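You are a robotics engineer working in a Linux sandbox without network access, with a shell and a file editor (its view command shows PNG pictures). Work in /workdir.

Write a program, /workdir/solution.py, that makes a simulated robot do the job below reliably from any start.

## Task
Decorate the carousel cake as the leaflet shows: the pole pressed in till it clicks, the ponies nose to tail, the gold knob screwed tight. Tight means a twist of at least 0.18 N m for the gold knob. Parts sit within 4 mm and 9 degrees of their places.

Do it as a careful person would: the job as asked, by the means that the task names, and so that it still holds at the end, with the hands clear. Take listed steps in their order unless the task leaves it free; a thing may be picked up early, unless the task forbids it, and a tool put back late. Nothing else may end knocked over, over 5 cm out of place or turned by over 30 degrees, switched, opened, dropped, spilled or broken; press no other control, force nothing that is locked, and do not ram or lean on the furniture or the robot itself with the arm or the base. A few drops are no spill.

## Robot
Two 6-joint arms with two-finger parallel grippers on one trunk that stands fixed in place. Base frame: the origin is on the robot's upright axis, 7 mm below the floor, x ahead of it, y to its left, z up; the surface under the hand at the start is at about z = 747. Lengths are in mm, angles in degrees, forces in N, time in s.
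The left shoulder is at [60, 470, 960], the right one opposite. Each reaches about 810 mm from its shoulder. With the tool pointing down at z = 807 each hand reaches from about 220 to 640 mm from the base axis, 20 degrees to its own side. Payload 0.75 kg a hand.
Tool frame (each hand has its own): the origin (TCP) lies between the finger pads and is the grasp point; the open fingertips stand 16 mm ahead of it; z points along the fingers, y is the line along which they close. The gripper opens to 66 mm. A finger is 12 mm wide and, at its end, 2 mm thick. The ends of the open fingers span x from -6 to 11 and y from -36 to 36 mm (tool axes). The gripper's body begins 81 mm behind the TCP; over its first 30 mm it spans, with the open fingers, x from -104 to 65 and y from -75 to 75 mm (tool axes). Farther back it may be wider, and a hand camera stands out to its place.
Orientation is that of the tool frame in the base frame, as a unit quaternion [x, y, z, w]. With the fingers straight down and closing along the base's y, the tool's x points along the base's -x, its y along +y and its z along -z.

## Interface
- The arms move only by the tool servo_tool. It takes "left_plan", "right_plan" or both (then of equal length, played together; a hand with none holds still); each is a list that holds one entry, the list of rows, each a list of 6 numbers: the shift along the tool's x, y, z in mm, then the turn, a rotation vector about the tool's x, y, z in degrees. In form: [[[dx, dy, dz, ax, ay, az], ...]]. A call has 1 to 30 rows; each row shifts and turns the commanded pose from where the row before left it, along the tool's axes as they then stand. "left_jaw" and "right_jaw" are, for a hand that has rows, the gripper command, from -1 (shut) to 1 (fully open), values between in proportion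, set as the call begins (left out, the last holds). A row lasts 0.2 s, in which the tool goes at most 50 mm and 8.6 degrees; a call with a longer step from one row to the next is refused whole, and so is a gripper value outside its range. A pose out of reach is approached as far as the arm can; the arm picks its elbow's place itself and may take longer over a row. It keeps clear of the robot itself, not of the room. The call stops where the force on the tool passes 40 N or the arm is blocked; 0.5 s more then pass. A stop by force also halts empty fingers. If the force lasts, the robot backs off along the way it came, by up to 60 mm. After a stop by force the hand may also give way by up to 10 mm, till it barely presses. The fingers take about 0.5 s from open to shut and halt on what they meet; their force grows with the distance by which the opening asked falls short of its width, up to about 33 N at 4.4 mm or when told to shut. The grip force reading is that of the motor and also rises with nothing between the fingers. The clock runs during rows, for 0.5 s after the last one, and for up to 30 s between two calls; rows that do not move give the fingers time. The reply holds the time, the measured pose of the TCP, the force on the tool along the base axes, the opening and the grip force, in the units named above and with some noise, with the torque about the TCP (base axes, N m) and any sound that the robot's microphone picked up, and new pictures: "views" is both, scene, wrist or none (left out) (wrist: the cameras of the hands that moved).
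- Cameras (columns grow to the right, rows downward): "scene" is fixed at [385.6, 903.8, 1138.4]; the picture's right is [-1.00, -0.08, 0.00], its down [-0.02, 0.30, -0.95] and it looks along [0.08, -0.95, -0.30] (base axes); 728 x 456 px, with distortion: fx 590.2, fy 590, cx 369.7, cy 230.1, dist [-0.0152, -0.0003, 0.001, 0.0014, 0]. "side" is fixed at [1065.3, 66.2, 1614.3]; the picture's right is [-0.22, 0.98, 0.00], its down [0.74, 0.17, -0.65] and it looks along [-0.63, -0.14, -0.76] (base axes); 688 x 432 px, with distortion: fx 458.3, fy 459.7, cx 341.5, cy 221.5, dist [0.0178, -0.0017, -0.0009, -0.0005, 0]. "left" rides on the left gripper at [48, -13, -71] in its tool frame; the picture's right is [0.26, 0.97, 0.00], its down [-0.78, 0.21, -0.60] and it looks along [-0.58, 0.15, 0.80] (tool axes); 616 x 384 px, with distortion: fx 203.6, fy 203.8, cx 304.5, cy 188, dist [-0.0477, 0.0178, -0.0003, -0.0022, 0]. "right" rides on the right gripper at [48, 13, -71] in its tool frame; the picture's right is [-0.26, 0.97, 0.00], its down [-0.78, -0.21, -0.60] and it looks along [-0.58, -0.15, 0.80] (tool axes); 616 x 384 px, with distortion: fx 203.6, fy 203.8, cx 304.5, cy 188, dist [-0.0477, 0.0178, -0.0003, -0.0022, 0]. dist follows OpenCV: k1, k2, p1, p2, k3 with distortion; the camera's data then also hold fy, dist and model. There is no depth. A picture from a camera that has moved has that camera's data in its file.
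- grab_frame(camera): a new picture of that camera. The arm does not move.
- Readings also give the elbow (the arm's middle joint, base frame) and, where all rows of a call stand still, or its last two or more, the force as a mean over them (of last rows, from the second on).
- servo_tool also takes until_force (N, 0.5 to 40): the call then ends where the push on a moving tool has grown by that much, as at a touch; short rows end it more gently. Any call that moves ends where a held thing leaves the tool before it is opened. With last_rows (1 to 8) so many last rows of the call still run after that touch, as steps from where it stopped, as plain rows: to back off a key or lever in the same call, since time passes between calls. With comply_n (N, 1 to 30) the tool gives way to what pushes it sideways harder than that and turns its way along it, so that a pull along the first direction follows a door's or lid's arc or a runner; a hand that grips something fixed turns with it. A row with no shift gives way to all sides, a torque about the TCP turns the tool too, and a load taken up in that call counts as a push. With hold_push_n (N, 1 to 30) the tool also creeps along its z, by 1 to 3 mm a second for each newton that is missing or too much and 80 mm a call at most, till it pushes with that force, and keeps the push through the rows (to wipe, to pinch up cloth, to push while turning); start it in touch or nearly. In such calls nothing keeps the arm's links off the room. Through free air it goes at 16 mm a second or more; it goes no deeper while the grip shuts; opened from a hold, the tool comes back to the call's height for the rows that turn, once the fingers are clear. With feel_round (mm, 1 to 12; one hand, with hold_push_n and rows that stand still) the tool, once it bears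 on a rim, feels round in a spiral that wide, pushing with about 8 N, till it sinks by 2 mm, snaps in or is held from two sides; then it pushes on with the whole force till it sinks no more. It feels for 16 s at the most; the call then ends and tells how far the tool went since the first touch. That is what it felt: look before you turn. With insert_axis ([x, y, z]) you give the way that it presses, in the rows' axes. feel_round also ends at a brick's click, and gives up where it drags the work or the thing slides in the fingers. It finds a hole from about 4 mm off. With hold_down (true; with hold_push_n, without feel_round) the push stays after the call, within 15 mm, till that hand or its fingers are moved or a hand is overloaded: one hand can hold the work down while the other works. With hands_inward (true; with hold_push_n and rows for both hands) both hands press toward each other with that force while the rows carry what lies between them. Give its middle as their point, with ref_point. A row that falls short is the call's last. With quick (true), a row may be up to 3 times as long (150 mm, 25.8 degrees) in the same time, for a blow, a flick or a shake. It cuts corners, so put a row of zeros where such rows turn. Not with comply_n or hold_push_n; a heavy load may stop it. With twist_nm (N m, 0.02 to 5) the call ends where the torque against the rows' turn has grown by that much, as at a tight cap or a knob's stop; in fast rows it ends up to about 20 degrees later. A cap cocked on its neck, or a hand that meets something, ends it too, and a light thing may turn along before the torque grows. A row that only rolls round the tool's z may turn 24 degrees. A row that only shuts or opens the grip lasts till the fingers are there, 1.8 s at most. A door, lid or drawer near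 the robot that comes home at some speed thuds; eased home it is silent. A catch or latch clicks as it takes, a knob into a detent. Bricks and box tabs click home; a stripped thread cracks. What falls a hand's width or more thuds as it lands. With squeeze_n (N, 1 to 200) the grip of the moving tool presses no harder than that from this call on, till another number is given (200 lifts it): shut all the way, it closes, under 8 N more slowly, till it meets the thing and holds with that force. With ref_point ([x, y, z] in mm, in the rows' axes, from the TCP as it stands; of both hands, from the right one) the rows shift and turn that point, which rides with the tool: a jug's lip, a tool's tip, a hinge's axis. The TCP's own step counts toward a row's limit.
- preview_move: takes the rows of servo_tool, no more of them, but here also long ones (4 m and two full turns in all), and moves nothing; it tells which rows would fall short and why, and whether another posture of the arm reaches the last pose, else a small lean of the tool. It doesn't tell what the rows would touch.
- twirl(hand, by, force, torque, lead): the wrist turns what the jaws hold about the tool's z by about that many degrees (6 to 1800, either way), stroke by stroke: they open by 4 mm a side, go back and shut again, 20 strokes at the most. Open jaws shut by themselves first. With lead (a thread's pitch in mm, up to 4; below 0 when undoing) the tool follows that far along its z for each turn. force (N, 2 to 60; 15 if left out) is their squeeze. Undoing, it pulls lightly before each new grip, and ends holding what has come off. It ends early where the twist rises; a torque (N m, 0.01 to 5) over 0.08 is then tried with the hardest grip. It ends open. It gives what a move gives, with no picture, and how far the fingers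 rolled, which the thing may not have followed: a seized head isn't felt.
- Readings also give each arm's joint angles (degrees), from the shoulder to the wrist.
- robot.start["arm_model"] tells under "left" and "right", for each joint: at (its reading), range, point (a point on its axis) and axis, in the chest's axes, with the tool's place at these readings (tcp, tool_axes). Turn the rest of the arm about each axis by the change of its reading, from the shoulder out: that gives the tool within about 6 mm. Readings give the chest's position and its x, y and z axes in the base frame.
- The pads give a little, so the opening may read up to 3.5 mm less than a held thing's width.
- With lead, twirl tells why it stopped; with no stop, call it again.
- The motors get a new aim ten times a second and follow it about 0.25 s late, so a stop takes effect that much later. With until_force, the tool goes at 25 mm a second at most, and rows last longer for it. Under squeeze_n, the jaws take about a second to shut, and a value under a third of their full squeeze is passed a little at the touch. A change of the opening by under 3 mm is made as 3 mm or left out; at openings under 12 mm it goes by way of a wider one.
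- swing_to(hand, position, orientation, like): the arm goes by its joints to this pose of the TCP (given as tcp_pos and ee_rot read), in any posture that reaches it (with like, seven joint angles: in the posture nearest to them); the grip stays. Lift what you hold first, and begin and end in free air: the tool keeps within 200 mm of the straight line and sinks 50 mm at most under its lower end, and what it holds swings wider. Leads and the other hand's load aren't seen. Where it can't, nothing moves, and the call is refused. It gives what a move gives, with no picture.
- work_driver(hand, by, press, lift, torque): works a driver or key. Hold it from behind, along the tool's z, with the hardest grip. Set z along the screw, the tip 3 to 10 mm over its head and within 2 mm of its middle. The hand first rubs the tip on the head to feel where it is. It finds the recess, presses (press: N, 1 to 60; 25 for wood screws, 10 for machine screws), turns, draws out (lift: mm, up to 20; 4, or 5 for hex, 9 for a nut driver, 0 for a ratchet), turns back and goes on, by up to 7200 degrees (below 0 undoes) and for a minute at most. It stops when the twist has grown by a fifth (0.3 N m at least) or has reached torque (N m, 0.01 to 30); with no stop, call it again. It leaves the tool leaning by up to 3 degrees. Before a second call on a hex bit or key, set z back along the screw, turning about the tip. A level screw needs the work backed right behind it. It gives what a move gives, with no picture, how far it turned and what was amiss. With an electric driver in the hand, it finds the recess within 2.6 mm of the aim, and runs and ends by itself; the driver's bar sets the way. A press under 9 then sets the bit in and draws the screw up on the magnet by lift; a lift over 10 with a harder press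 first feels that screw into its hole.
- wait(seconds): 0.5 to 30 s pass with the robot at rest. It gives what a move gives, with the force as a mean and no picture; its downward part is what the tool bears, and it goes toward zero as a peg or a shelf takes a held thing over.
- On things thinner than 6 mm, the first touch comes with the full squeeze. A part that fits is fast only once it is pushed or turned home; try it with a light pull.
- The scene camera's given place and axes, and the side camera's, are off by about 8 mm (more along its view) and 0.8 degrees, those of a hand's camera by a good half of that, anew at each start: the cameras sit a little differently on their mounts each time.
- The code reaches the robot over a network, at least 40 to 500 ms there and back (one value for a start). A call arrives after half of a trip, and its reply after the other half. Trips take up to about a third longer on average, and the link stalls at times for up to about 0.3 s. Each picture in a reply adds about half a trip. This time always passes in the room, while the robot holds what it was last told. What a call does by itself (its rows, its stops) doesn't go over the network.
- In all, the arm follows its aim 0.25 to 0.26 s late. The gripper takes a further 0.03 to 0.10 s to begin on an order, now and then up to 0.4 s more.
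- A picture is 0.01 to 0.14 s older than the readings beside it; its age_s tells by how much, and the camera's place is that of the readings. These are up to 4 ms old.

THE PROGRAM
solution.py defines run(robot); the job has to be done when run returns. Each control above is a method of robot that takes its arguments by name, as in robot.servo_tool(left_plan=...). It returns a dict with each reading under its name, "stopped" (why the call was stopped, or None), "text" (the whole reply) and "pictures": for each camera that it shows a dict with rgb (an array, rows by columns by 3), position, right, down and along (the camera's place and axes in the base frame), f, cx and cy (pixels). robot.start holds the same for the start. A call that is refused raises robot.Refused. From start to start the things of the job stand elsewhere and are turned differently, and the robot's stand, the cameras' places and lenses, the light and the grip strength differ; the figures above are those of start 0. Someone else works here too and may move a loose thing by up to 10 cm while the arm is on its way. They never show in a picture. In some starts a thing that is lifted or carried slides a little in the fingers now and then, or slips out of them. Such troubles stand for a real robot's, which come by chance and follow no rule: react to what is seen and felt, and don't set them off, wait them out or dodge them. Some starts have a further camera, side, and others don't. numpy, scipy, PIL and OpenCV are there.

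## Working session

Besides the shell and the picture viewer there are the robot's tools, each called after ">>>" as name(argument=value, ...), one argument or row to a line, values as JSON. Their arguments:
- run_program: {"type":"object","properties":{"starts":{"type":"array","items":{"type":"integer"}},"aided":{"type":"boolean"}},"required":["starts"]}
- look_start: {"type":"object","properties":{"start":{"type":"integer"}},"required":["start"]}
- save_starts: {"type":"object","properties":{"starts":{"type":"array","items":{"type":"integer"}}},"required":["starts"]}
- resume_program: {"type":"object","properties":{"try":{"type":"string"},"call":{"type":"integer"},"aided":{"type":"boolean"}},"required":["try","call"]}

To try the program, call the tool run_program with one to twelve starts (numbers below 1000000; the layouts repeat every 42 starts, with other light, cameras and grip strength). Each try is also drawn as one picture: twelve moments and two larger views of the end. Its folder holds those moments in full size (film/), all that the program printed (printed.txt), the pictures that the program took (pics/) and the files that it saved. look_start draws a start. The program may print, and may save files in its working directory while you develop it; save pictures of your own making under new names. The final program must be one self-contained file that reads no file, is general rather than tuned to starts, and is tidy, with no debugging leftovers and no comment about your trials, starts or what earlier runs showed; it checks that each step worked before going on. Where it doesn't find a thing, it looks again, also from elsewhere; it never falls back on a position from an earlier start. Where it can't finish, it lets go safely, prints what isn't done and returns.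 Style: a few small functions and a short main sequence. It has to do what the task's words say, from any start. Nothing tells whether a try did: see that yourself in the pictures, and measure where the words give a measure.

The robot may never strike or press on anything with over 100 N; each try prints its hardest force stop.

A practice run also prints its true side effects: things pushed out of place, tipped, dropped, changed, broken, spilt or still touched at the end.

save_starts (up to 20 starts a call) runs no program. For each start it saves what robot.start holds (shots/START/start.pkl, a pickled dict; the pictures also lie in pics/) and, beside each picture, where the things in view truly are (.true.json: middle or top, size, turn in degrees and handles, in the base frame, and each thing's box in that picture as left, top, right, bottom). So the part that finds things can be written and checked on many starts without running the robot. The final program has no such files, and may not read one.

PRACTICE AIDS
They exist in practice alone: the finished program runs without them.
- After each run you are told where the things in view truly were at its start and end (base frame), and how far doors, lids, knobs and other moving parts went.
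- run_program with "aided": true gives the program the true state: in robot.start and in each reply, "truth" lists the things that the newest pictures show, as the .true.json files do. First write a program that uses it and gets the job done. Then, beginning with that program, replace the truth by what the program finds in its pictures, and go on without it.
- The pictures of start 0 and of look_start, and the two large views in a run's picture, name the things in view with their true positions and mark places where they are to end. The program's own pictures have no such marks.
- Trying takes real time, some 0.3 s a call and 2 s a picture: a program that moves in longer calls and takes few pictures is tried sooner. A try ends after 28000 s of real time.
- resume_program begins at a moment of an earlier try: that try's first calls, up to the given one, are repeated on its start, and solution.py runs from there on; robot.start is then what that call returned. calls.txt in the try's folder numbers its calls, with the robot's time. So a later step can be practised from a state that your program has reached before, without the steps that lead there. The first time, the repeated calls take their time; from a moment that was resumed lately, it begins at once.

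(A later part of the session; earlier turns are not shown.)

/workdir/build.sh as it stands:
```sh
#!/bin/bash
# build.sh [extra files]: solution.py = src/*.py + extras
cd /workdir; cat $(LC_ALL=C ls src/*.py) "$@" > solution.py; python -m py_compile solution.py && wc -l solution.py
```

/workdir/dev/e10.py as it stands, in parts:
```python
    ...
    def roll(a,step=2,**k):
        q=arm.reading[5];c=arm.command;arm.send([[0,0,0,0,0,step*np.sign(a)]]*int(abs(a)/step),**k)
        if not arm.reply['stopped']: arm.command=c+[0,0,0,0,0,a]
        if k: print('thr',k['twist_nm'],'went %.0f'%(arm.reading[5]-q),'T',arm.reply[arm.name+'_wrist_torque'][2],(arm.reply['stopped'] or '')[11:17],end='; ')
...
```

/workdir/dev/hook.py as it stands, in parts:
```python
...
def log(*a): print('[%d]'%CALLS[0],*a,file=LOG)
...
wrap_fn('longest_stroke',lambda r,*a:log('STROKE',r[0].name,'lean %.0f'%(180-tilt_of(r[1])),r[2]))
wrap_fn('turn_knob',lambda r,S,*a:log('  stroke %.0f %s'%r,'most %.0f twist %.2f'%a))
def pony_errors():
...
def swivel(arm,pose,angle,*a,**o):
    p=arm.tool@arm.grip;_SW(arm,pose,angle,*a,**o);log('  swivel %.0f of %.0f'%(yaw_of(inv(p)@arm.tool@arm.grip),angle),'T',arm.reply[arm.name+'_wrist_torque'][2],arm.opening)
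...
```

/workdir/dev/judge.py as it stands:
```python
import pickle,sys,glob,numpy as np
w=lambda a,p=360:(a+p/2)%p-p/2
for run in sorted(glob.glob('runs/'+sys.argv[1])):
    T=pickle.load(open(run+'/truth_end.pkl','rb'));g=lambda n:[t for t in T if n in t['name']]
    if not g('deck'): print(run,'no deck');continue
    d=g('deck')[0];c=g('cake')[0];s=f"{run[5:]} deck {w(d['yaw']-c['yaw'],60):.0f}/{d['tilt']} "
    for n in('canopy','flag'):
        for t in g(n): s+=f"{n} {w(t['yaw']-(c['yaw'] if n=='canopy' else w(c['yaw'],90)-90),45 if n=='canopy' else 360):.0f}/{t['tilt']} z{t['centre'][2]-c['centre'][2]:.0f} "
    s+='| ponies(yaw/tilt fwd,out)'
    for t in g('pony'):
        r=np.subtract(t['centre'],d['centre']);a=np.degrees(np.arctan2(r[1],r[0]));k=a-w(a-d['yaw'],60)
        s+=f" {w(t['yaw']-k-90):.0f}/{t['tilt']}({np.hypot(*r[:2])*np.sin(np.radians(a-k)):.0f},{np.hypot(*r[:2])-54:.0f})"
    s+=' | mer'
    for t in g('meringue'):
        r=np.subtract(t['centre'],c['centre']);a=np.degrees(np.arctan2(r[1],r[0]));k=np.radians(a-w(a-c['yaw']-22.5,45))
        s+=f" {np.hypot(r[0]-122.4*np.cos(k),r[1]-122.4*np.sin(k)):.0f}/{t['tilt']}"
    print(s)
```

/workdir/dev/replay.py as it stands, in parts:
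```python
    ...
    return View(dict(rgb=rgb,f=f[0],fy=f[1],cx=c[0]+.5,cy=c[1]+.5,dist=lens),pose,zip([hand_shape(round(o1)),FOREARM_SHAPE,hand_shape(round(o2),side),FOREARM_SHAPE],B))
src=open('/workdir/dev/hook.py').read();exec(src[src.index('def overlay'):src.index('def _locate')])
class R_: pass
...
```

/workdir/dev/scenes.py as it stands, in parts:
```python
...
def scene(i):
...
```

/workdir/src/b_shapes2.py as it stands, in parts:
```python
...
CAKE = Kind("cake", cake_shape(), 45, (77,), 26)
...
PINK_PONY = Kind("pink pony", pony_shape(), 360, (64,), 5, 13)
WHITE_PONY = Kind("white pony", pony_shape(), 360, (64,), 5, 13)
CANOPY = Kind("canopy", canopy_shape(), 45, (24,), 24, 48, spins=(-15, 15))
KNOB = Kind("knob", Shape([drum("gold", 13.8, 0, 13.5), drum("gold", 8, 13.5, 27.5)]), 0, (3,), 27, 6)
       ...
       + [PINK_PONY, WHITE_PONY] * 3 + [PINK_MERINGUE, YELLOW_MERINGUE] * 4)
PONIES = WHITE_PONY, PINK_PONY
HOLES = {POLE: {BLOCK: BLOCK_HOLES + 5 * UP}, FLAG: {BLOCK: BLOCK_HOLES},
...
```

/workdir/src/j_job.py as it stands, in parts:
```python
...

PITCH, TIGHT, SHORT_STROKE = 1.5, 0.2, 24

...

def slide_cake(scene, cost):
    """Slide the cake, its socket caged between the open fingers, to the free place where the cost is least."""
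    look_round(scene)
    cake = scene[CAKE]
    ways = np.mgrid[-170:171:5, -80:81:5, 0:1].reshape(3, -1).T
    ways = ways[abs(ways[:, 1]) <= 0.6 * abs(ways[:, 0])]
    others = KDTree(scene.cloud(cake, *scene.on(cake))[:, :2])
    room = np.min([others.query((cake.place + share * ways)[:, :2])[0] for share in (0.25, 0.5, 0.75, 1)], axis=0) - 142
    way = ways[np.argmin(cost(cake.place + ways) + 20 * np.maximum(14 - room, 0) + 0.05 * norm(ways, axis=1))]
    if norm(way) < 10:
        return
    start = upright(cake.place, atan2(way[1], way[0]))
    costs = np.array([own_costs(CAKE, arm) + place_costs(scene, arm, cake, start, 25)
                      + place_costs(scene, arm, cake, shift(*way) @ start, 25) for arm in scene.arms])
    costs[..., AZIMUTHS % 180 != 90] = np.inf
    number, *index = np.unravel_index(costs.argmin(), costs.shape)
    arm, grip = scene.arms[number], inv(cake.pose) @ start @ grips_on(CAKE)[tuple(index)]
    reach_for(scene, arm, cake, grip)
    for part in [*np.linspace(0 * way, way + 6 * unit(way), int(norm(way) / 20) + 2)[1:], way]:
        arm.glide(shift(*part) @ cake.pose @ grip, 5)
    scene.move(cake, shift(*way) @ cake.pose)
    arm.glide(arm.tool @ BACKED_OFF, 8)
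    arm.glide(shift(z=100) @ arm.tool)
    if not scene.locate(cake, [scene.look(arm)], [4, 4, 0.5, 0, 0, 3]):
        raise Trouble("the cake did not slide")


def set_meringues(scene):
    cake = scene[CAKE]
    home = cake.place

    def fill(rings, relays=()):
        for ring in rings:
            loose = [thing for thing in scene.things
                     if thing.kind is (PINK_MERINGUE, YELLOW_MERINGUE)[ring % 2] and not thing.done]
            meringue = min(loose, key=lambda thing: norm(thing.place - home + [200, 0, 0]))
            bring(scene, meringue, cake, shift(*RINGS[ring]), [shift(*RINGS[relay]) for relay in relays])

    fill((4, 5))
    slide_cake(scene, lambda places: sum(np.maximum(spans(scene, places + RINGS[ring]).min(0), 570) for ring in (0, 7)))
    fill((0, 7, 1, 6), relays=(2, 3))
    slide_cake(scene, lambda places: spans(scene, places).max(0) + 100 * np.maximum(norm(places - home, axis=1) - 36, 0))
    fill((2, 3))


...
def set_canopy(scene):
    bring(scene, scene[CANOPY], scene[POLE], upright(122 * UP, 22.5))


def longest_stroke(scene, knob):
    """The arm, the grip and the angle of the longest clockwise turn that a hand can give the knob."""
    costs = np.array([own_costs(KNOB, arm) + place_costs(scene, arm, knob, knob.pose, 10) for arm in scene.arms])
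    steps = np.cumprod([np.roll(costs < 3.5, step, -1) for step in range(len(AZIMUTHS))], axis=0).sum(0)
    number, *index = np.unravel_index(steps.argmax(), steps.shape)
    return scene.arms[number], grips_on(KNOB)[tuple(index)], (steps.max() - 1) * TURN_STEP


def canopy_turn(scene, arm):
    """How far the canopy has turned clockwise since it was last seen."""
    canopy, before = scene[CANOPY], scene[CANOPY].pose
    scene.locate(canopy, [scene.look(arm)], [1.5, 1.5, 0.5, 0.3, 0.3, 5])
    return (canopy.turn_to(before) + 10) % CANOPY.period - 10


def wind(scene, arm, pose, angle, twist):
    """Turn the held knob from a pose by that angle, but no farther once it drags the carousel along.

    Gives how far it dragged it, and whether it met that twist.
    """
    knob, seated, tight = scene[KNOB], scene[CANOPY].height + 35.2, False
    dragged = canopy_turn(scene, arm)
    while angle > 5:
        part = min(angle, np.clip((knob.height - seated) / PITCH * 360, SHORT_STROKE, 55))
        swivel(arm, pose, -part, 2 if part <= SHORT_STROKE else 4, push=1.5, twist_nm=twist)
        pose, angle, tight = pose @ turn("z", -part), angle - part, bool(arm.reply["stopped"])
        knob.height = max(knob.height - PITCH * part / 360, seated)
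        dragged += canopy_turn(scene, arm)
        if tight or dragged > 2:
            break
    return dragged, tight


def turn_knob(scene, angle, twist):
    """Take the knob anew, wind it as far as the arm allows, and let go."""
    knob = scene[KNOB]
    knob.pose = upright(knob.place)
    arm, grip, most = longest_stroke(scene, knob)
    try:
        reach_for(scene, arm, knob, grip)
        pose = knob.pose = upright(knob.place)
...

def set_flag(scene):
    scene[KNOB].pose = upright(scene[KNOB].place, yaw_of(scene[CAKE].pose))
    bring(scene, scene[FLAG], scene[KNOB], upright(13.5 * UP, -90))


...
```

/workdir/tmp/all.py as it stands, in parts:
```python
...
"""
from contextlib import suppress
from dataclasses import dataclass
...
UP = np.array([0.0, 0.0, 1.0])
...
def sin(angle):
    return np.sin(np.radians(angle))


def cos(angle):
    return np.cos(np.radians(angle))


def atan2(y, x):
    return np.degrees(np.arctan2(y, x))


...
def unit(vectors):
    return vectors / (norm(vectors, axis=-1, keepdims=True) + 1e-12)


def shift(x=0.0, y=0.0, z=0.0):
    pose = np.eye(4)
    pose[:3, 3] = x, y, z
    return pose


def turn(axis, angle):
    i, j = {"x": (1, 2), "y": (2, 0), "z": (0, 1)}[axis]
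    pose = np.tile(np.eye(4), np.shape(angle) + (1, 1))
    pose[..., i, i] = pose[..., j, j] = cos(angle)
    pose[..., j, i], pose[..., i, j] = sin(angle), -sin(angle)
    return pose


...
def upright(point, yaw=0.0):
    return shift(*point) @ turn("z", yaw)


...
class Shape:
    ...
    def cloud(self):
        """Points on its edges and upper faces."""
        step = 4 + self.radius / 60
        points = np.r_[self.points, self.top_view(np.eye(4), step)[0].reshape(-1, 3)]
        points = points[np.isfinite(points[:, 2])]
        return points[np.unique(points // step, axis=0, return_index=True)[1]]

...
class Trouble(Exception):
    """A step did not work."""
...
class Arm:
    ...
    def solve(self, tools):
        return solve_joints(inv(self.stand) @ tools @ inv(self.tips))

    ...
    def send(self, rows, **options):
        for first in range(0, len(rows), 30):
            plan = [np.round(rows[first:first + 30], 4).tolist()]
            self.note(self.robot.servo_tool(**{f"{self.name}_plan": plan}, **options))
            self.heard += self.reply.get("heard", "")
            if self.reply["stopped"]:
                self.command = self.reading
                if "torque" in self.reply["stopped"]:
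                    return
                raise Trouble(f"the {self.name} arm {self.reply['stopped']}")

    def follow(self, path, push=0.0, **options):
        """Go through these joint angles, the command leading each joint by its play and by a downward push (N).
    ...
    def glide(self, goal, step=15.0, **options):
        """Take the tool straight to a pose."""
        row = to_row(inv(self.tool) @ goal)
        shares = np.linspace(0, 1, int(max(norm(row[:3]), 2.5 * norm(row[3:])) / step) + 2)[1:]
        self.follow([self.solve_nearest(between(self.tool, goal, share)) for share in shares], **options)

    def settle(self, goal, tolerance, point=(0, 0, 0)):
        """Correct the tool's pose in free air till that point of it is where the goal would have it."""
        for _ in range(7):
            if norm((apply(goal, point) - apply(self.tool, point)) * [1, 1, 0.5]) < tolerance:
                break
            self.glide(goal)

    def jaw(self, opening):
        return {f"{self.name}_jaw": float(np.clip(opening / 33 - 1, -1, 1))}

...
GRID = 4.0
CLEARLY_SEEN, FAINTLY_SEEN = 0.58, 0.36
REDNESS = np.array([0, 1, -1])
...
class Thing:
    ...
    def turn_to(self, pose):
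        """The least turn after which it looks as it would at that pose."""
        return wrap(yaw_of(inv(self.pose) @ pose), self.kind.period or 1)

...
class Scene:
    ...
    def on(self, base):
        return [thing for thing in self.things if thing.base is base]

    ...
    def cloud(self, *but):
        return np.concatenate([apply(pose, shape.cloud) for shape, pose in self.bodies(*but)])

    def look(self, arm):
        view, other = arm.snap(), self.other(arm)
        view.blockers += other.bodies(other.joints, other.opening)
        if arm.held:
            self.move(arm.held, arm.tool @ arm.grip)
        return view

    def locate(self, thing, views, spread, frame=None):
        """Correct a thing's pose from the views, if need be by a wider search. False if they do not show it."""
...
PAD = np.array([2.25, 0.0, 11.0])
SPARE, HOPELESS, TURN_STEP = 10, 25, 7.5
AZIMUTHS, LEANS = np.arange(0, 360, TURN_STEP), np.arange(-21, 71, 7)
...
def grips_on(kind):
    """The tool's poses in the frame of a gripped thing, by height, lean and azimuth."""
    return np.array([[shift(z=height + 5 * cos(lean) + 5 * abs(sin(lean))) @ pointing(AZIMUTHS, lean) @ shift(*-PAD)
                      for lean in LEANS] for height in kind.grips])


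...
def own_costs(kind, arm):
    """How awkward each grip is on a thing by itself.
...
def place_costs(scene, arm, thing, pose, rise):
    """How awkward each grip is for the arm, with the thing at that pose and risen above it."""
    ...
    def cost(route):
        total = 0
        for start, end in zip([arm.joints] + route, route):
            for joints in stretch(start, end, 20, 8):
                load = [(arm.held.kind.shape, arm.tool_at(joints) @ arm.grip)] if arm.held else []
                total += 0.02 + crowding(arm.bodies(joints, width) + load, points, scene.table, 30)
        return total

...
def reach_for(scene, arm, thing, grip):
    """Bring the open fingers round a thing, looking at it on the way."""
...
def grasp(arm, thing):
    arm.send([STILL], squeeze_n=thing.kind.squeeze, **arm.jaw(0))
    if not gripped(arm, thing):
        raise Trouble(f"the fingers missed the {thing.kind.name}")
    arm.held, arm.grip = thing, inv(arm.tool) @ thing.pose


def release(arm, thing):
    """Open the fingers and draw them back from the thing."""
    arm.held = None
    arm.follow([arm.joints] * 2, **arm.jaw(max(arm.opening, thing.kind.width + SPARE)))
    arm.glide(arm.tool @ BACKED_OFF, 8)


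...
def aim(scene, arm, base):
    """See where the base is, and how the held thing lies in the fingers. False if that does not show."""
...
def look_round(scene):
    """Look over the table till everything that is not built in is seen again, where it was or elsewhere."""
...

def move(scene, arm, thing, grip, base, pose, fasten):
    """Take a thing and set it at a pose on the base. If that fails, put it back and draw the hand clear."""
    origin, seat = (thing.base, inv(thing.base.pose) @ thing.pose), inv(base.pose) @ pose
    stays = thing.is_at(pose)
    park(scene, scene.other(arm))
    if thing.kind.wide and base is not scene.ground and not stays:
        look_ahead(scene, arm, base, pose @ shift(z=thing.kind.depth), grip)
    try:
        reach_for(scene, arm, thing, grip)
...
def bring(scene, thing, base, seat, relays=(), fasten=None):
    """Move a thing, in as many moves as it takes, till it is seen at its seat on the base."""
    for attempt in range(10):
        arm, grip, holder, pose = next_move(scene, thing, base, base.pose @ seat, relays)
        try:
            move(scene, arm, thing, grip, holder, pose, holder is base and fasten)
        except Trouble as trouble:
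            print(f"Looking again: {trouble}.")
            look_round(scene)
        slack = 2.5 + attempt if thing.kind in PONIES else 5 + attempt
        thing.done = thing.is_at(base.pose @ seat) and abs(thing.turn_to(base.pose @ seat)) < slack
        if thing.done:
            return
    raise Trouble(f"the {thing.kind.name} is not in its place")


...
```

```bash
cd /workdir && cat > tmp/edit.py <<'E'
import sys;sys.path.insert(0,'.')
from dev.ed import sub
s=open('src/j_job.py').read()
a=s.index('def slide_cake');b=s.index('def set_meringues')
s=s[:a]+'''def best_way(scene, cost):
    """The way from the cake to the free place where the cost is least."""
    cake = scene[CAKE]
    ways = np.mgrid[-170:171:5, -80:81:5, 0:1].reshape(3, -1).T
    ways = ways[abs(ways[:, 1]) <= 0.6 * abs(ways[:, 0])]
    others = KDTree(scene.cloud(cake, *scene.on(cake))[:, :2])
    room = np.min([others.query((cake.place + share * ways)[:, :2])[0] for share in (0.25, 0.5, 0.75, 1)], axis=0) - 142
    return ways[np.argmin(cost(cake.place + ways) + 20 * np.maximum(14 - room, 0) + 0.05 * norm(ways, axis=1))]


def slide_cake(scene, way):
    """Slide the cake, its socket caged between the open fingers."""
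    cake = scene[CAKE]
    start = upright(cake.place, atan2(way[1], way[0]))
    costs = np.array([own_costs(CAKE, arm) + place_costs(scene, arm, cake, start, 25)
                      + place_costs(scene, arm, cake, shift(*way) @ start, 25) for arm in scene.arms])
    costs[..., AZIMUTHS % 180 != 90] = np.inf
    number, *index = np.unravel_index(costs.argmin(), costs.shape)
    arm, grip = scene.arms[number], inv(cake.pose) @ start @ grips_on(CAKE)[tuple(index)]
    try:
        reach_for(scene, arm, cake, grip)
        for part in [*np.linspace(0 * way, way + 6 * unit(way), int(norm(way) / 20) + 2)[1:], way]:
            arm.glide(shift(*part) @ cake.pose @ grip, 5)
        scene.move(cake, shift(*way) @ cake.pose)
    finally:
        release(arm, cake)
    arm.glide(shift(z=100) @ arm.tool)
    if not scene.locate(cake, [scene.look(arm)], [4, 4, 0.5, 0, 0, 3]):
        raise Trouble("the cake did not slide")


def place_cake(scene, cost):
    """Slide the cake to where the cost is least."""
    look_round(scene)
    for _ in range(3):
        way = best_way(scene, cost)
        with looking_again(scene):
            if norm(way) >= 10:
                slide_cake(scene, way)
            return
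    raise Trouble("the cake does not slide")


'''+s[b:]
a=s.index('def longest_stroke');b=s.index('def set_flag')
s=s[:a]+'''def longest_stroke(scene, knob):
    """The arm, the grip and the angle of the longest clockwise turn that a hand can give the knob.

    Its elbow and its wrist stay well bent all the way.
    """
    costs = np.array([own_costs(KNOB, arm) + place_costs(scene, arm, knob, knob.pose, 10) for arm in scene.arms])
    bent = np.array([arm.solve(knob.pose @ grips_on(KNOB))[..., [2, 4]].min(-1) > 31 for arm in scene.arms])
    steps = np.cumprod([np.roll(bent & (costs < 3.5), step, -1) for step in range(len(AZIMUTHS))], axis=0).sum(0)
    if steps.max() < 2:
        raise Trouble("no hand can turn the knob")
    number, *index = np.unravel_index(steps.argmax(), steps.shape)
    return scene.arms[number], grips_on(KNOB)[tuple(index)], (steps.max() - 1) * TURN_STEP


def canopy_turn(scene, arm):
    """How far the canopy has turned clockwise since it was last seen."""
    canopy, before = scene[CANOPY], scene[CANOPY].pose
    scene.locate(canopy, [scene.look(arm)], [1.5, 1.5, 0.5, 0.3, 0.3, 5])
    return (canopy.turn_to(before) + 10) % CANOPY.period - 10


def wind(scene, arm, grip, angle):
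    """Wind the knob down by up to that angle. True once it is seated and drags the carousel along."""
    knob, seated = scene[KNOB], scene[CANOPY].height + 35.2
    reach_for(scene, arm, knob, grip)
    pose = knob.pose = upright(knob.place)
    grasp(arm, knob)
    dragged = canopy_turn(scene, arm)
    while angle > 5:
        part = min(angle, np.clip((knob.height - seated) / PITCH * 360, SHORT_STROKE, 55))
        swivel(arm, pose, -part, 2 if part <= SHORT_STROKE else 4, push=1.5, twist_nm=FIRM)
        pose, angle = pose @ turn("z", -part), angle - part
        knob.height = max(knob.height - PITCH * part / 360, seated)
        dragged += canopy_turn(scene, arm)
        if arm.reply["stopped"] or dragged > 2:
            return norm(knob.place - scene[CANOPY].place) < 38
    return False


def grasp_flats(arm, knob, grip):
    """Grip the knob where the fingers shut farthest: on two of its twelve flats, round which they cannot slip."""
    pose, angles = knob.pose, np.array([0, -10, -20])

    def width_at(angle):
        arm.follow([arm.joints] * 2, **arm.jaw(KNOB.width + SPARE))
        arm.glide(pose @ turn("z", angle) @ grip)
        arm.settle(pose @ turn("z", angle) @ grip, 1, PAD)
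        grasp(arm, knob)
        return arm.opening

    widths = np.array([width_at(angle) for angle in angles])
    width_at(atan2(-widths @ sin(12 * angles), -widths @ cos(12 * angles)) / 12 % -30)


def twist(scene, arm, grip, angle):
    """Give the seated knob a turn too brisk for the pole to creep along with it. True if it meets the full twist."""
    knob, grip = scene[KNOB], turn("z", (75 - angle) / 2) @ grip
    reach_for(scene, arm, knob, grip)
    pose = knob.pose = upright(knob.place)
    grasp_flats(arm, knob, grip)
    swivel(arm, pose, -45, 5, push=1.5, twist_nm=TIGHT)
    canopy_turn(scene, arm)
    return bool(arm.reply["stopped"])


def turn_knob(scene, stroke):
    """Give the knob one such stroke and let go. True if the stroke reached its aim."""
    knob = scene[KNOB]
    knob.pose = upright(knob.place)
    arm, grip, angle = longest_stroke(scene, knob)
    with looking_again(scene):
        try:
            return stroke(scene, arm, grip, angle)
        finally:
            release(arm, knob)
    return False


def screw_knob(scene):
    bring(scene, scene[KNOB], scene[CANOPY], shift(z=41))
    if not any(turn_knob(scene, wind) for _ in range(30)):
        raise Trouble("the knob does not go down")


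def tighten_knob(scene):
    """Twist the knob till it has stopped the hand twice."""
    stops = 0
    for _ in range(4):
        stops += turn_knob(scene, twist)
        if stops == 2:
            break
    if not stops:
        print("The knob may not be tight: the hand never felt the twist asked for.")


'''+s[b:]
s=s.replace('PITCH, TIGHT, SHORT_STROKE = 1.5, 0.2, 24','''PITCH, SHORT_STROKE = 1.5, 24
FIRM, TIGHT = 0.2, 0.26     # twists on the knob (N m) as they are read, with the joints' friction''')
s=s.replace('    slide_cake(scene, lambda places: sum(','    place_cake(scene, lambda places: sum(').replace('    slide_cake(scene, lambda places: spans','    place_cake(scene, lambda places: spans').replace('axis=1) - 36, 0))','axis=1) - 34, 0))')
s=s.replace('upright(122 * UP, 22.5)','upright(122 * UP, 7.5)')
open('src/j_job.py','w').write(s)
sub('src/b_shapes2.py','PONIES = WHITE_PONY, PINK_PONY','PONIES = PINK_PONY, WHITE_PONY')
sub('src/f_*','0.58, 0.36','0.58, 0.3')
sub('src/a_*','from contextlib import suppress','from contextlib import contextmanager, suppress')
sub('src/i_*','''def move(scene, arm,''','''@contextmanager
def looking_again(scene):
    """After any trouble within, say what it was and look over the table."""
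    try:
        yield
    except Trouble as trouble:
        print(f"Looking again: {trouble}.")
        look_round(scene)


def move(scene, arm,''')
sub('src/i_*','''        try:
            move(scene, arm, thing, grip, holder, pose, holder is base and fasten)
        except Trouble as trouble:
            print(f"Looking again: {trouble}.")
            look_round(scene)
''','''        with looking_again(scene):
            move(scene, arm, thing, grip, holder, pose, holder is base and fasten)
''')
sub('src/d_*','''            if self.reply["stopped"]:
                self.command = self.reading
                if "torque" in self.reply["stopped"]:
                    return
                raise Trouble(f"the {self.name} arm {self.reply['stopped']}")
''','''            stop = self.reply["stopped"] or "fell short" * ("out of reach" in self.reply["text"])
            if stop:
                self.command = self.reading
                if "torque" in stop:
                    return
                raise Trouble(f"the {self.name} arm {stop}")
''')
sub('dev/hook.py',"""log('  stroke %.0f %s'%r,'most %.0f twist %.2f'%a))""","""log('  stroke',a[0].__name__,r))""")
E
python tmp/edit.py && ./build.sh dev/hook.py && grep -h "out of reach" runs/036_start21/log.txt runs/042_start29/calls.txt | cut -c1-300 | head -3; cat dev/lib.py | head -20
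```

```text
1738 solution.py
[931] REPLY servo_tool {'right hand out of reach, approached as far as the arm can': 'row 8 (row 8: the arm is stretched; short by 3.0 mm and 8.0 degrees)'} None
import glob,pickle,sys,time
exec(compile(''.join(open(f).read() for f in sorted(glob.glob('/workdir/src/*.py'))),'/workdir/tmp/all.py','exec'))
open('/workdir/tmp/all.py','w').write(''.join(open(f).read() for f in sorted(glob.glob('/workdir/src/*.py'))))
np.set_printoptions(precision=2,suppress=True,linewidth=170)
from dev.plot import sheet,panel
def overlay(view,bodies,table,size=400,others=[],centre=None,half=None,label=''):
    O=[(Outline(view,s,p,others+[b for b in bodies if b[1] is not p],table),p) for s,p in bodies];O=[(o,p) for o,p in O if len(o.points)]
    px=np.concatenate([o.pixels(p) for o,p in O]) if O else np.array([[100,0],[500,384.]])
    c=(px.min(0)+px.max(0))/2 if centre is None else view.project(np.array(centre,float));half=half or np.ptp(px,axis=0).max()/2+8;s=size/2/half
    im=cv2.warpAffine(view.rgb[...,::-1],np.array([[-s,0,size/2+s*c[0]],[0,-s,size/2+s*c[1]]]),(size,size),flags=cv2.INTER_CUBIC)
    for o,p in O:
        off,cl,_=o.measure(p,2)
        for a,ok in zip(o.pixels(p),(cl>.15)&(abs(off)<1.3)): cv2.circle(im,tuple(((size/2-s*(a-c))*4).round().astype(int)),4,(0,255,0) if ok else (255,0,255),-1,cv2.LINE_AA,2)
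    cv2.putText(im,label,(3,14),0,.45,(0,0,0),3);cv2.putText(im,label,(3,14),0,.45,(0,255,255));return im
```

>>> run_program(
  starts=[25,29,42,43,45,46,47,48],
  aided=true,
)

```text
start 25: the program ran to its end; ended at 1693 s after 1062 calls; force stops 0; side effects: none; picture: runs/045_start25/film.png
truly, at the start (base frame, mm): carousel ring cake middle [499.0, 18.0, 791.0], turned -98.0 degrees; carousel deck middle [585.0, 308.0, 754.0], turned -94.0 degrees; carousel barrel middle [418.0, -325.0, 782.0], turned 144.0 degrees; white sugar pony middle [554.0, -188.0, 791.0], turned -93.0 degrees; pink sugar pony middle [494.0, -263.0, 791.0], turned -93.0 degrees; white sugar pony middle [545.0, -344.0, 791.0], turned -93.0 degrees; pink sugar pony middle [550.0, -266.0, 791.0], turned -93.0 degrees; white sugar pony middle [489.0, -341.0, 791.0], turned -93.0 degrees; pink sugar pony middle [498.0, -185.0, 791.0], turned -93.0 degrees; striped canopy middle [385.0, 349.0, 764.0], turned -97.0 degrees; blue flag middle [660.0, 423.0, 778.0], turned -101.0 degrees; pink meringue middle [417.0, -246.0, 760.0], turned -63.0 degrees; yellow meringue middle [341.0, -378.0, 760.0], turned 116.0 degrees; pink meringue middle [628.0, -196.0, 760.0], turned 137.0 degrees; yellow meringue middle [309.0, -197.0, 760.0], turned -134.0 degrees; pink meringue middle [435.0, -415.0, 760.0], turned -143.0 degrees
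truly, at the end (base frame, mm): carousel ring cake middle [473.0, 28.0, 791.0], turned -97.0 degrees; carousel deck middle [473.0, 27.0, 857.0], turned 143.0 degrees; carousel barrel middle [473.0, 28.0, 900.0], turned -92.0 degrees; white sugar pony middle [472.0, -29.0, 892.0], turned -6.0 degrees; pink sugar pony middle [483.0, 83.0, 892.0], turned 170.0 degrees; white sugar pony middle [433.0, 56.0, 892.0], turned -124.0 degrees; pink sugar pony middle [423.0, 0.0, 892.0], turned -66.0 degrees; white sugar pony middle [518.0, 53.0, 892.0], turned 117.0 degrees; pink sugar pony middle [521.0, -2.0, 892.0], turned 52.0 degrees; striped canopy middle [473.0, 28.0, 954.0], turned -54.0 degrees; blue flag middle [471.0, 13.0, 1011.0], turned -96.0 degrees; pink meringue middle [592.0, 60.0, 772.0], turned 121.0 degrees; yellow meringue middle [533.0, 134.0, 772.0], turned -57.0 degrees; pink meringue middle [504.0, -91.0, 772.0], turned 165.0 degrees; yellow meringue middle [411.0, -79.0, 772.0], turned 120.0 degrees; yellow meringue middle [580.0, -34.0, 772.0], turned -40.0 degrees
The cake is decorated.

start 29: the program ran to its end; ended at 1754 s after 1121 calls; force stops 0; side effects: none; picture: runs/045_start29/film.png
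truly, at the start (base frame, mm): carousel ring cake middle [504.0, -33.0, 793.0], turned -92.0 degrees; carousel deck middle [601.0, 229.0, 757.0], turned -86.0 degrees; carousel barrel middle [393.0, -226.0, 784.0], turned -104.0 degrees; white sugar pony middle [594.0, -231.0, 793.0], turned -89.0 degrees; pink sugar pony middle [539.0, -310.0, 793.0], turned -89.0 degrees; white sugar pony middle [597.0, -387.0, 793.0], turned -89.0 degrees; pink sugar pony middle [595.0, -309.0, 793.0], turned -89.0 degrees; white sugar pony middle [541.0, -388.0, 793.0], turned -89.0 degrees; pink sugar pony middle [538.0, -232.0, 793.0], turned -89.0 degrees; striped canopy middle [378.0, 257.0, 766.0], turned -89.0 degrees; blue flag middle [504.0, 406.0, 780.0], turned -63.0 degrees; pink meringue middle [365.0, -322.0, 763.0], turned -18.0 degrees; yellow meringue middle [377.0, -375.0, 763.0], turned -95.0 degrees; pink meringue middle [389.0, -456.0, 763.0], turned 76.0 degrees; yellow meringue middle [451.0, -307.0, 763.0], turned -114.0 degrees; pink meringue middle [459.0, -247.0, 763.0], turned -100.0 degrees
truly, at the end (base frame, mm): carousel ring cake middle [486.0, 0.0, 793.0], turned -91.0 degrees; carousel deck middle [486.0, 0.0, 859.0], turned -169.0 degrees; carousel barrel middle [486.0, 0.0, 902.0], turned -18.0 degrees; white sugar pony middle [472.0, -55.0, 894.0], turned -17.0 degrees; pink sugar pony middle [500.0, 55.0, 894.0], turned 165.0 degrees; white sugar pony middle [453.0, 37.0, 894.0], turned -136.0 degrees; pink sugar pony middle [433.0, -15.0, 894.0], turned -79.0 degrees; white sugar pony middle [536.0, 15.0, 894.0], turned 100.0 degrees; pink sugar pony middle [527.0, -39.0, 894.0], turned 44.0 degrees; striped canopy middle [486.0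, 0.0, 956.0], turned 118.0 degrees; blue flag middle [487.0, -15.0, 1013.0], turned -85.0 degrees; pink meringue middle [529.0, -115.0, 775.0], turned -6.0 degrees; yellow meringue middle [374.0, 50.0, 775.0], turned 179.0 degrees; pink meringue middle [442.0, 115.0, 775.0], turned -45.0 degrees; yellow meringue middle [536.0, 112.0, 775.0], turned 107.0 degrees; pink meringue middle [601.0, 44.0, 775.0], turned -174.0 degrees
Looking again: the pink pony does not go into its place.
The cake is decorated.

start 42: the program ran to its end; ended at 1977 s after 1083 calls; force stops 0; side effects: none; picture: runs/045_start42/film.png
truly, at the start (base frame, mm): carousel ring cake middle [463.0, 12.0, 793.0], turned -93.0 degrees; carousel deck middle [540.0, 260.0, 757.0], turned -80.0 degrees; carousel barrel middle [664.0, -274.0, 784.0], turned -166.0 degrees; white sugar pony middle [557.0, -197.0, 793.0], turned -99.0 degrees; pink sugar pony middle [490.0, -266.0, 793.0], turned -99.0 degrees; white sugar pony middle [534.0, -352.0, 793.0], turned -99.0 degrees; pink sugar pony middle [545.0, -274.0, 793.0], turned -98.0 degrees; white sugar pony middle [478.0, -343.0, 793.0], turned -99.0 degrees; pink sugar pony middle [501.0, -189.0, 793.0], turned -99.0 degrees; striped canopy middle [345.0, 285.0, 766.0], turned -89.0 degrees; blue flag middle [564.0, 381.0, 780.0], turned -89.0 degrees; pink meringue middle [281.0, 133.0, 763.0], turned 30.0 degrees; yellow meringue middle [293.0, -310.0, 763.0], turned 137.0 degrees; pink meringue middle [275.0, -403.0, 763.0], turned -35.0 degrees; yellow meringue middle [417.0, -240.0, 763.0], turned -134.0 degrees; pink meringue middle [381.0, -177.0, 763.0], turned -171.0 degrees
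truly, at the end (base frame, mm): carousel ring cake middle [427.0, 8.0, 793.0], turned -94.0 degrees; carousel deck middle [427.0, 8.0, 859.0], turned -55.0 degrees; carousel barrel middle [427.0, 9.0, 902.0], turned -164.0 degrees; white sugar pony middle [409.0, -40.0, 894.0], turned -22.0 degrees; pink sugar pony middle [446.0, 62.0, 894.0], turned 154.0 degrees; white sugar pony middle [391.0, 52.0, 894.0], turned -145.0 degrees; pink sugar pony middle [463.0, -35.0, 894.0], turned 36.0 degrees; white sugar pony middle [478.0, 18.0, 894.0], turned 95.0 degrees; pink sugar pony middle [371.0, -1.0, 894.0], turned -87.0 degrees; striped canopy middle [427.0, 9.0, 956.0], turned 109.0 degrees; blue flag middle [428.0, -6.0, 1014.0], turned -85.0 degrees; pink meringue middle [311.0, -31.0, 775.0], turned 176.0 degrees; yellow meringue middle [538.0, -46.0, 775.0], turned 139.0 degrees; pink meringue middle [467.0, -108.0, 775.0], turned -48.0 degrees; yellow meringue middle [373.0, -102.0, 775.0], turned -38.0 degrees; pink meringue middle [544.0, 48.0, 775.0], turned 178.0 degrees
Looking again: the white pony does not go into its place.
The cake is decorated.

start 43: the program ran to its end; ended at 1776 s after 1009 calls; force stops 0; side effects: none; picture: runs/045_start43/film.png
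truly, at the start (base frame, mm): carousel ring cake middle [486.0, -21.0, 787.0], turned -91.0 degrees; carousel deck middle [560.0, 217.0, 751.0], turned 174.0 degrees; carousel barrel middle [337.0, -253.0, 778.0], turned -145.0 degrees; white sugar pony middle [587.0, -219.0, 787.0], turned -82.0 degrees; pink sugar pony middle [543.0, -304.0, 787.0], turned -82.0 degrees; white sugar pony middle [609.0, -374.0, 787.0], turned -82.0 degrees; pink sugar pony middle [598.0, -296.0, 787.0], turned -82.0 degrees; white sugar pony middle [554.0, -382.0, 787.0], turned -82.0 degrees; pink sugar pony middle [532.0, -227.0, 787.0], turned -82.0 degrees; striped canopy middle [380.0, 239.0, 760.0], turned -89.0 degrees; blue flag middle [530.0, 386.0, 774.0], turned -89.0 degrees; pink meringue middle [346.0, -199.0, 757.0], turned -89.0 degrees; yellow meringue middle [396.0, -249.0, 757.0], turned 53.0 degrees; pink meringue middle [434.0, -450.0, 757.0], turned -98.0 degrees; yellow meringue middle [472.0, -254.0, 757.0], turned 35.0 degrees; pink meringue middle [340.0, -330.0, 757.0], turned -118.0 degrees
truly, at the end (base frame, mm): carousel ring cake middle [445.0, -27.0, 787.0], turned -84.0 degrees; carousel deck middle [445.0, -27.0, 853.0], turned 76.0 degrees; carousel barrel middle [445.0, -27.0, 896.0], turned -70.0 degrees; white sugar pony middle [438.0, -79.0, 888.0], turned -10.0 degrees; pink sugar pony middle [453.0, 24.0, 888.0], turned 165.0 degrees; white sugar pony middle [402.0, 8.0, 888.0], turned -135.0 degrees; pink sugar pony middle [393.0, -48.0, 888.0], turned -73.0 degrees; white sugar pony middle [492.0, -13.0, 888.0], turned 105.0 degrees; pink sugar pony middle [490.0, -63.0, 888.0], turned 43.0 degrees; striped canopy middle [446.0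, -27.0, 950.0], turned 70.0 degrees; blue flag middle [447.0, -42.0, 1007.0], turned -83.0 degrees; pink meringue middle [337.0, -85.0, 769.0], turned 15.0 degrees; yellow meringue middle [563.0, -63.0, 769.0], turned 66.0 degrees; pink meringue middle [503.0, -136.0, 769.0], turned 123.0 degrees; yellow meringue middle [481.0, 91.0, 769.0], turned -92.0 degrees; pink meringue middle [553.0, 31.0, 769.0], turned 142.0 degrees
The cake is decorated.

start 45: the program ran to its end; ended at 1569 s after 986 calls; force stops 0; side effects: none; picture: runs/045_start45/film.png
truly, at the start (base frame, mm): carousel ring cake middle [458.0, 52.0, 795.0], turned -87.0 degrees; carousel deck middle [520.0, 306.0, 758.0], turned -73.0 degrees; carousel barrel middle [697.0, -395.0, 786.0], turned -84.0 degrees; white sugar pony middle [582.0, -147.0, 795.0], turned -94.0 degrees; pink sugar pony middle [521.0, -221.0, 795.0], turned -94.0 degrees; white sugar pony middle [571.0, -302.0, 795.0], turned -94.0 degrees; pink sugar pony middle [576.0, -224.0, 795.0], turned -94.0 degrees; white sugar pony middle [516.0, -299.0, 795.0], turned -94.0 degrees; pink sugar pony middle [526.0, -143.0, 795.0], turned -94.0 degrees; striped canopy middle [325.0, 296.0, 768.0], turned -86.0 degrees; blue flag middle [402.0, 449.0, 781.0], turned -68.0 degrees; pink meringue middle [443.0, -385.0, 764.0], turned 180.0 degrees; yellow meringue middle [441.0, -169.0, 764.0], turned -134.0 degrees; pink meringue middle [283.0, -387.0, 764.0], turned 44.0 degrees; yellow meringue middle [258.0, -30.0, 764.0], turned 52.0 degrees; pink meringue middle [414.0, -284.0, 764.0], turned 89.0 degrees
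truly, at the end (base frame, mm): carousel ring cake middle [428.0, 33.0, 795.0], turned -93.0 degrees; carousel deck middle [429.0, 33.0, 860.0], turned -23.0 degrees; carousel barrel middle [429.0, 33.0, 904.0], turned -48.0 degrees; white sugar pony middle [441.0, -21.0, 895.0], turned 7.0 degrees; pink sugar pony middle [417.0, 83.0, 895.0], turned -166.0 degrees; white sugar pony middle [379.0, 48.0, 895.0], turned -114.0 degrees; pink sugar pony middle [391.0, -2.0, 895.0], turned -54.0 degrees; white sugar pony middle [467.0, 68.0, 895.0], turned 128.0 degrees; pink sugar pony middle [483.0, 16.0, 895.0], turned 70.0 degrees; striped canopy middle [429.0, 33.0, 958.0], turned 140.0 degrees; blue flag middle [428.0, 18.0, 1015.0], turned -91.0 degrees; pink meringue middle [387.0, 148.0, 776.0], turned -108.0 degrees; yellow meringue middle [538.0, -21.0, 776.0], turned -107.0 degrees; pink meringue middle [469.0, -83.0, 776.0], turned 27.0 degrees; yellow meringue middle [376.0, -78.0, 776.0], turned -49.0 degrees; pink meringue middle [544.0, 74.0, 776.0], turned 12.0 degrees
The cake is decorated.

start 46: the program ran to its end; ended at 1428 s after 855 calls; force stops 0; side effects: none; picture: runs/045_start46/film.png
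truly, at the start (base frame, mm): carousel ring cake middle [466.0, -148.0, 777.0], turned -94.0 degrees; carousel deck middle [583.0, 98.0, 740.0], turned -12.0 degrees; carousel barrel middle [406.0, -403.0, 768.0], turned 40.0 degrees; white sugar pony middle [556.0, -353.0, 777.0], turned -92.0 degrees; pink sugar pony middle [498.0, -429.0, 777.0], turned -92.0 degrees; white sugar pony middle [552.0, -509.0, 777.0], turned -92.0 degrees; pink sugar pony middle [554.0, -431.0, 777.0], turned -92.0 degrees; white sugar pony middle [496.0, -507.0, 777.0], turned -92.0 degrees; pink sugar pony middle [500.0, -351.0, 777.0], turned -92.0 degrees; striped canopy middle [335.0, 140.0, 750.0], turned -92.0 degrees; blue flag middle [636.0, 237.0, 763.0], turned -109.0 degrees; pink meringue middle [286.0, -633.0, 746.0], turned 7.0 degrees; yellow meringue middle [436.0, -486.0, 746.0], turned 43.0 degrees; pink meringue middle [718.0, -505.0, 746.0], turned 154.0 degrees; yellow meringue middle [384.0, -478.0, 746.0], turned -172.0 degrees; pink meringue middle [343.0, -320.0, 746.0], turned -71.0 degrees
truly, at the end (base frame, mm): carousel ring cake middle [430.0, -155.0, 777.0], turned -94.0 degrees; carousel deck middle [430.0, -155.0, 842.0], turned -96.0 degrees; carousel barrel middle [430.0, -155.0, 886.0], turned 49.0 degrees; white sugar pony middle [429.0, -207.0, 878.0], turned -6.0 degrees; pink sugar pony middle [435.0, -106.0, 878.0], turned 176.0 degrees; white sugar pony middle [382.0, -121.0, 878.0], turned -126.0 degrees; pink sugar pony middle [385.0, -181.0, 878.0], turned -66.0 degrees; white sugar pony middle [484.0, -131.0, 878.0], turned 108.0 degrees; pink sugar pony middle [479.0, -185.0, 878.0], turned 48.0 degrees; striped canopy middle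 [431.0, -155.0, 940.0], turned -53.0 degrees; blue flag middle [430.0, -170.0, 997.0], turned -91.0 degrees; pink meringue middle [470.0, -272.0, 758.0], turned 40.0 degrees; yellow meringue middle [484.0, -45.0, 758.0], turned 144.0 degrees; pink meringue middle [390.0, -39.0, 758.0], turned 122.0 degrees; yellow meringue middle [376.0, -266.0, 758.0], turned 176.0 degrees; pink meringue middle [314.0, -196.0, 758.0], turned 15.0 degrees
The cake is decorated.

start 47: the program ran to its end; ended at 1720 s after 1017 calls; force stops 0; side effects: none; picture: runs/045_start47/film.png
truly, at the start (base frame, mm): carousel ring cake middle [474.0, -122.0, 778.0], turned -96.0 degrees; carousel deck middle [523.0, 171.0, 742.0], turned -93.0 degrees; carousel barrel middle [290.0, -318.0, 769.0], turned -167.0 degrees; white sugar pony middle [531.0, -323.0, 778.0], turned -93.0 degrees; pink sugar pony middle [471.0, -398.0, 778.0], turned -93.0 degrees; white sugar pony middle [523.0, -479.0, 778.0], turned -93.0 degrees; pink sugar pony middle [527.0, -401.0, 778.0], turned -93.0 degrees; white sugar pony middle [467.0, -476.0, 778.0], turned -93.0 degrees; pink sugar pony middle [475.0, -320.0, 778.0], turned -93.0 degrees; striped canopy middle [332.0, 145.0, 751.0], turned -93.0 degrees; blue flag middle [500.0, 310.0, 765.0], turned -70.0 degrees; pink meringue middle [249.0, -437.0, 748.0], turned -131.0 degrees; yellow meringue middle [279.0, -15.0, 748.0], turned -163.0 degrees; pink meringue middle [689.0, -334.0, 748.0], turned -149.0 degrees; yellow meringue middle [369.0, -372.0, 748.0], turned -27.0 degrees; pink meringue middle [624.0, -529.0, 748.0], turned 88.0 degrees
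truly, at the end (base frame, mm): carousel ring cake middle [452.0, -91.0, 778.0], turned -98.0 degrees; carousel deck middle [451.0, -91.0, 844.0], turned -102.0 degrees; carousel barrel middle [451.0, -91.0, 887.0], turned -66.0 degrees; white sugar pony middle [445.0, -143.0, 879.0], turned -13.0 degrees; pink sugar pony middle [463.0, -34.0, 879.0], turned 166.0 degrees; white sugar pony middle [406.0, -57.0, 879.0], turned -133.0 degrees; pink sugar pony middle [403.0, -112.0, 879.0], turned -73.0 degrees; white sugar pony middle [503.0, -70.0, 879.0], turned 108.0 degrees; pink sugar pony middle [496.0, -126.0, 879.0], turned 47.0 degrees; striped canopy middle [452.0, -91.0, 941.0], turned 120.0 degrees; blue flag middle [449.0, -105.0, 998.0], turned -101.0 degrees; pink meringue middle [333.0, -122.0, 760.0], turned 60.0 degrees; yellow meringue middle [389.0, -197.0, 760.0], turned 149.0 degrees; pink meringue middle [481.0, -210.0, 760.0], turned -96.0 degrees; yellow meringue middle [557.0, -154.0, 760.0], turned -142.0 degrees; pink meringue middle [420.0, 28.0, 760.0], turned -87.0 degrees
Looking again: the pink meringue is not where it should be.
Looking again: the barrel does not go into its place.
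The cake is decorated.

start 48: the program ran to its end; ended at 1601 s after 1027 calls; force stops 0; side effects: none; picture: runs/045_start48/film.png
truly, at the start (base frame, mm): carousel ring cake middle [492.0, -25.0, 779.0], turned -90.0 degrees; carousel deck middle [644.0, 229.0, 743.0], turned -85.0 degrees; carousel barrel middle [643.0, -501.0, 770.0], turned 147.0 degrees; white sugar pony middle [580.0, -254.0, 779.0], turned -93.0 degrees; pink sugar pony middle [520.0, -329.0, 779.0], turned -93.0 degrees; white sugar pony middle [572.0, -410.0, 779.0], turned -93.0 degrees; pink sugar pony middle [576.0, -332.0, 779.0], turned -93.0 degrees; white sugar pony middle [517.0, -407.0, 779.0], turned -93.0 degrees; pink sugar pony middle [524.0, -251.0, 779.0], turned -93.0 degrees; striped canopy middle [365.0, 235.0, 752.0], turned -85.0 degrees; blue flag middle [533.0, 377.0, 766.0], turned -74.0 degrees; pink meringue middle [459.0, -467.0, 749.0], turned -60.0 degrees; yellow meringue middle [363.0, -285.0, 749.0], turned -7.0 degrees; pink meringue middle [365.0, -367.0, 749.0], turned 174.0 degrees; yellow meringue middle [310.0, -213.0, 749.0], turned 48.0 degrees; pink meringue middle [451.0, -412.0, 749.0], turned 126.0 degrees
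truly, at the end (base frame, mm): carousel ring cake middle [460.0, -34.0, 779.0], turned -82.0 degrees; carousel deck middle [460.0, -35.0, 845.0], turned -121.0 degrees; carousel barrel middle [460.0, -34.0, 888.0], turned 130.0 degrees; white sugar pony middle [438.0, -81.0, 880.0], turned -30.0 degrees; pink sugar pony middle [490.0, 16.0, 880.0], turned 146.0 degrees; white sugar pony middle [431.0, 8.0, 880.0], turned -150.0 degrees; pink sugar pony middle [404.0, -39.0, 880.0], turned -92.0 degrees; white sugar pony middle [517.0, -30.0, 880.0], turned 76.0 degrees; pink sugar pony middle [490.0, -77.0, 880.0], turned 34.0 degrees; striped canopy middle [460.0, -34.0, 942.0], turned 101.0 degrees; blue flag middle [462.0, -49.0, 1000.0], turned -83.0 degrees; pink meringue middle [397.0, 72.0, 761.0], turned -15.0 degrees; yellow meringue middle [579.0, -64.0, 761.0], turned 15.0 degrees; pink meringue middle [565.0, 29.0, 761.0], turned -27.0 degrees; yellow meringue middle [429.0, -153.0, 761.0], turned -38.0 degrees; pink meringue middle [522.0, -140.0, 761.0], turned -7.0 degrees
The cake is decorated.
```

```bash
cd /workdir && cp solution.py tmp/solution_045.py; python dev/judge.py '045*'; for r in runs/045*; do echo $r $(grep -E "stroke twist" $r/log.txt | awk '{print $1,$4}') '|' $(grep -B12 "stroke twist" $r/log.txt | grep -E "swivel|canopy turned" | awk '{if($2=="swivel")printf "sw%s T%s w%s ",$3,$7,$8; else printf "c%s; ",$4}'); done; ls runs/045_start25
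```

```text
045_start25 deck 0/0 canopy -2/0 z163 flag 1/8 z220 | ponies(yaw/tilt fwd,out) 1/8(6,2) -3/8(-3,3) 3/8(1,-5) 1/8(5,3) 4/8(6,-2) -1/8(6,2) | mer 1/0 1/0 2/0 2/0 1/0
045_start29 deck -18/0 canopy -16/0 z163 flag 6/8 z220 | ponies(yaw/tilt fwd,out) 2/8(5,3) 4/8(5,3) 3/8(1,-4) 0/8(5,1) -1/8(5,-2) 3/8(5,3) | mer 2/0 1/0 1/0 1/0 1/0
045_start42 deck -21/0 canopy -22/0 z163 flag 9/7 z221 | ponies(yaw/tilt fwd,out) 3/8(4,-3) -1/8(6,3) 0/8(4,3) 1/8(5,2) 0/8(6,-2) -2/8(4,3) | mer 0/0 2/0 1/0 1/0 1/0
045_start43 deck -20/0 canopy 19/0 z163 flag 1/8 z220 | ponies(yaw/tilt fwd,out) 4/8(6,-2) -1/8(5,-2) -1/8(5,1) 1/8(6,2) -1/8(1,-5) -3/8(5,4) | mer 1/0 1/0 1/0 1/0 1/0
045_start45 deck 10/0 canopy 8/0 z163 flag 2/8 z220 | ponies(yaw/tilt fwd,out) 0/8(5,1) 7/9(6,-3) -1/8(6,-2) -1/8(5,-2) 1/8(5,-2) 3/8(5,3) | mer 0/0 1/0 1/0 1/0 1/0
045_start46 deck -2/0 canopy -4/0 z163 flag 3/7 z220 | ponies(yaw/tilt fwd,out) 0/8(4,-2) 2/8(0,-5) 0/8(1,5) 0/8(5,-2) -6/8(-0,5) -6/8(5,3) | mer 1/0 1/0 1/0 2/0 2/0
045_start47 deck -4/0 canopy -7/0 z163 flag -3/7 z220 | ponies(yaw/tilt fwd,out) -1/8(5,-2) -2/8(0,4) -1/8(5,2) -1/8(5,-2) 0/8(4,2) -1/8(4,3) | mer 1/0 1/0 2/0 1/0 1/0
045_start48 deck 21/0 canopy 3/0 z163 flag -1/8 z221 | ponies(yaw/tilt fwd,out) 1/8(5,-3) -3/8(1,5) 1/8(5,-2) -1/8(5,2) -13/9(6,3) 5/8(6,-2) | mer 1/0 1/0 1/0 1/0 1/0
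runs/045_start25 [965] False [991] True [1017] True | sw-45 T0.16 w25.3 c25.9; sw-2 T-0.34 w25.3 c0.6; sw-6 T-0.3 w25.3 c2.1;
runs/045_start29 [1047] False [1071] True [1098] True | sw-45 T0.2 w25.5 c29.3; sw-2 T-0.28 w25.5 c0.6; sw-2 T-0.28 w25.5 c0.3;
runs/045_start42 [1007] False [1030] True [1056] True | sw-45 T0.17 w25.5 c31.5; sw-16 T-0.31 w25.5 c10.7; sw-9 T-0.2 w25.3 c1.5;
runs/045_start43 [893] False [921] False [949] True [979] True | sw-45 T0.15 w25.5 c23.9; sw-45 T0.17 w25.5 c26.2; sw-5 T-0.2 w25.5 c0.6; sw-5 T-0.37 w25.5 c2.0;
runs/045_start45 [933] True [960] True | sw-40 T-0.39 w25.5 c17.4; sw-3 T-0.21 w25.5 c1.3;
runs/045_start46 [766] False [791] True [814] True | sw-45 T0.17 w25.6 c25.5; sw-5 T-0.29 w25.3 c1.7; sw-3 T-0.27 w25.3 c1.3;
runs/045_start47 [947] True [971] True | sw-30 T-0.17 w25.1 c20.6; sw-18 T-0.16 w25.6 c9.9;
runs/045_start48 [930] False [954] False [977] True [1000] True | sw-45 T0.3 w25.3 c31.6; sw-45 T0.2 w26.2 c30.1; sw-2 T-0.33 w25.5 c1.1; sw-3 T-0.23 w25.5 c0.6;
calls.txt
film
film.png
fit
log.txt
pics
printed.txt
solution.py
state_1017.pkl
state_1061.pkl
state_120.pkl
state_145.pkl
state_189.pkl
state_213.pkl
state_254.pkl
state_277.pkl
state_319.pkl
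state_338.pkl
state_386.pkl
state_409.pkl
state_44.pkl
state_441.pkl
state_480.pkl
state_514.pkl
state_567.pkl
state_591.pkl
state_62.pkl
state_628.pkl
state_654.pkl
state_674.pkl
state_699.pkl
state_726.pkl
state_745.pkl
state_78.pkl
state_936.pkl
truth_end.pkl
view
```

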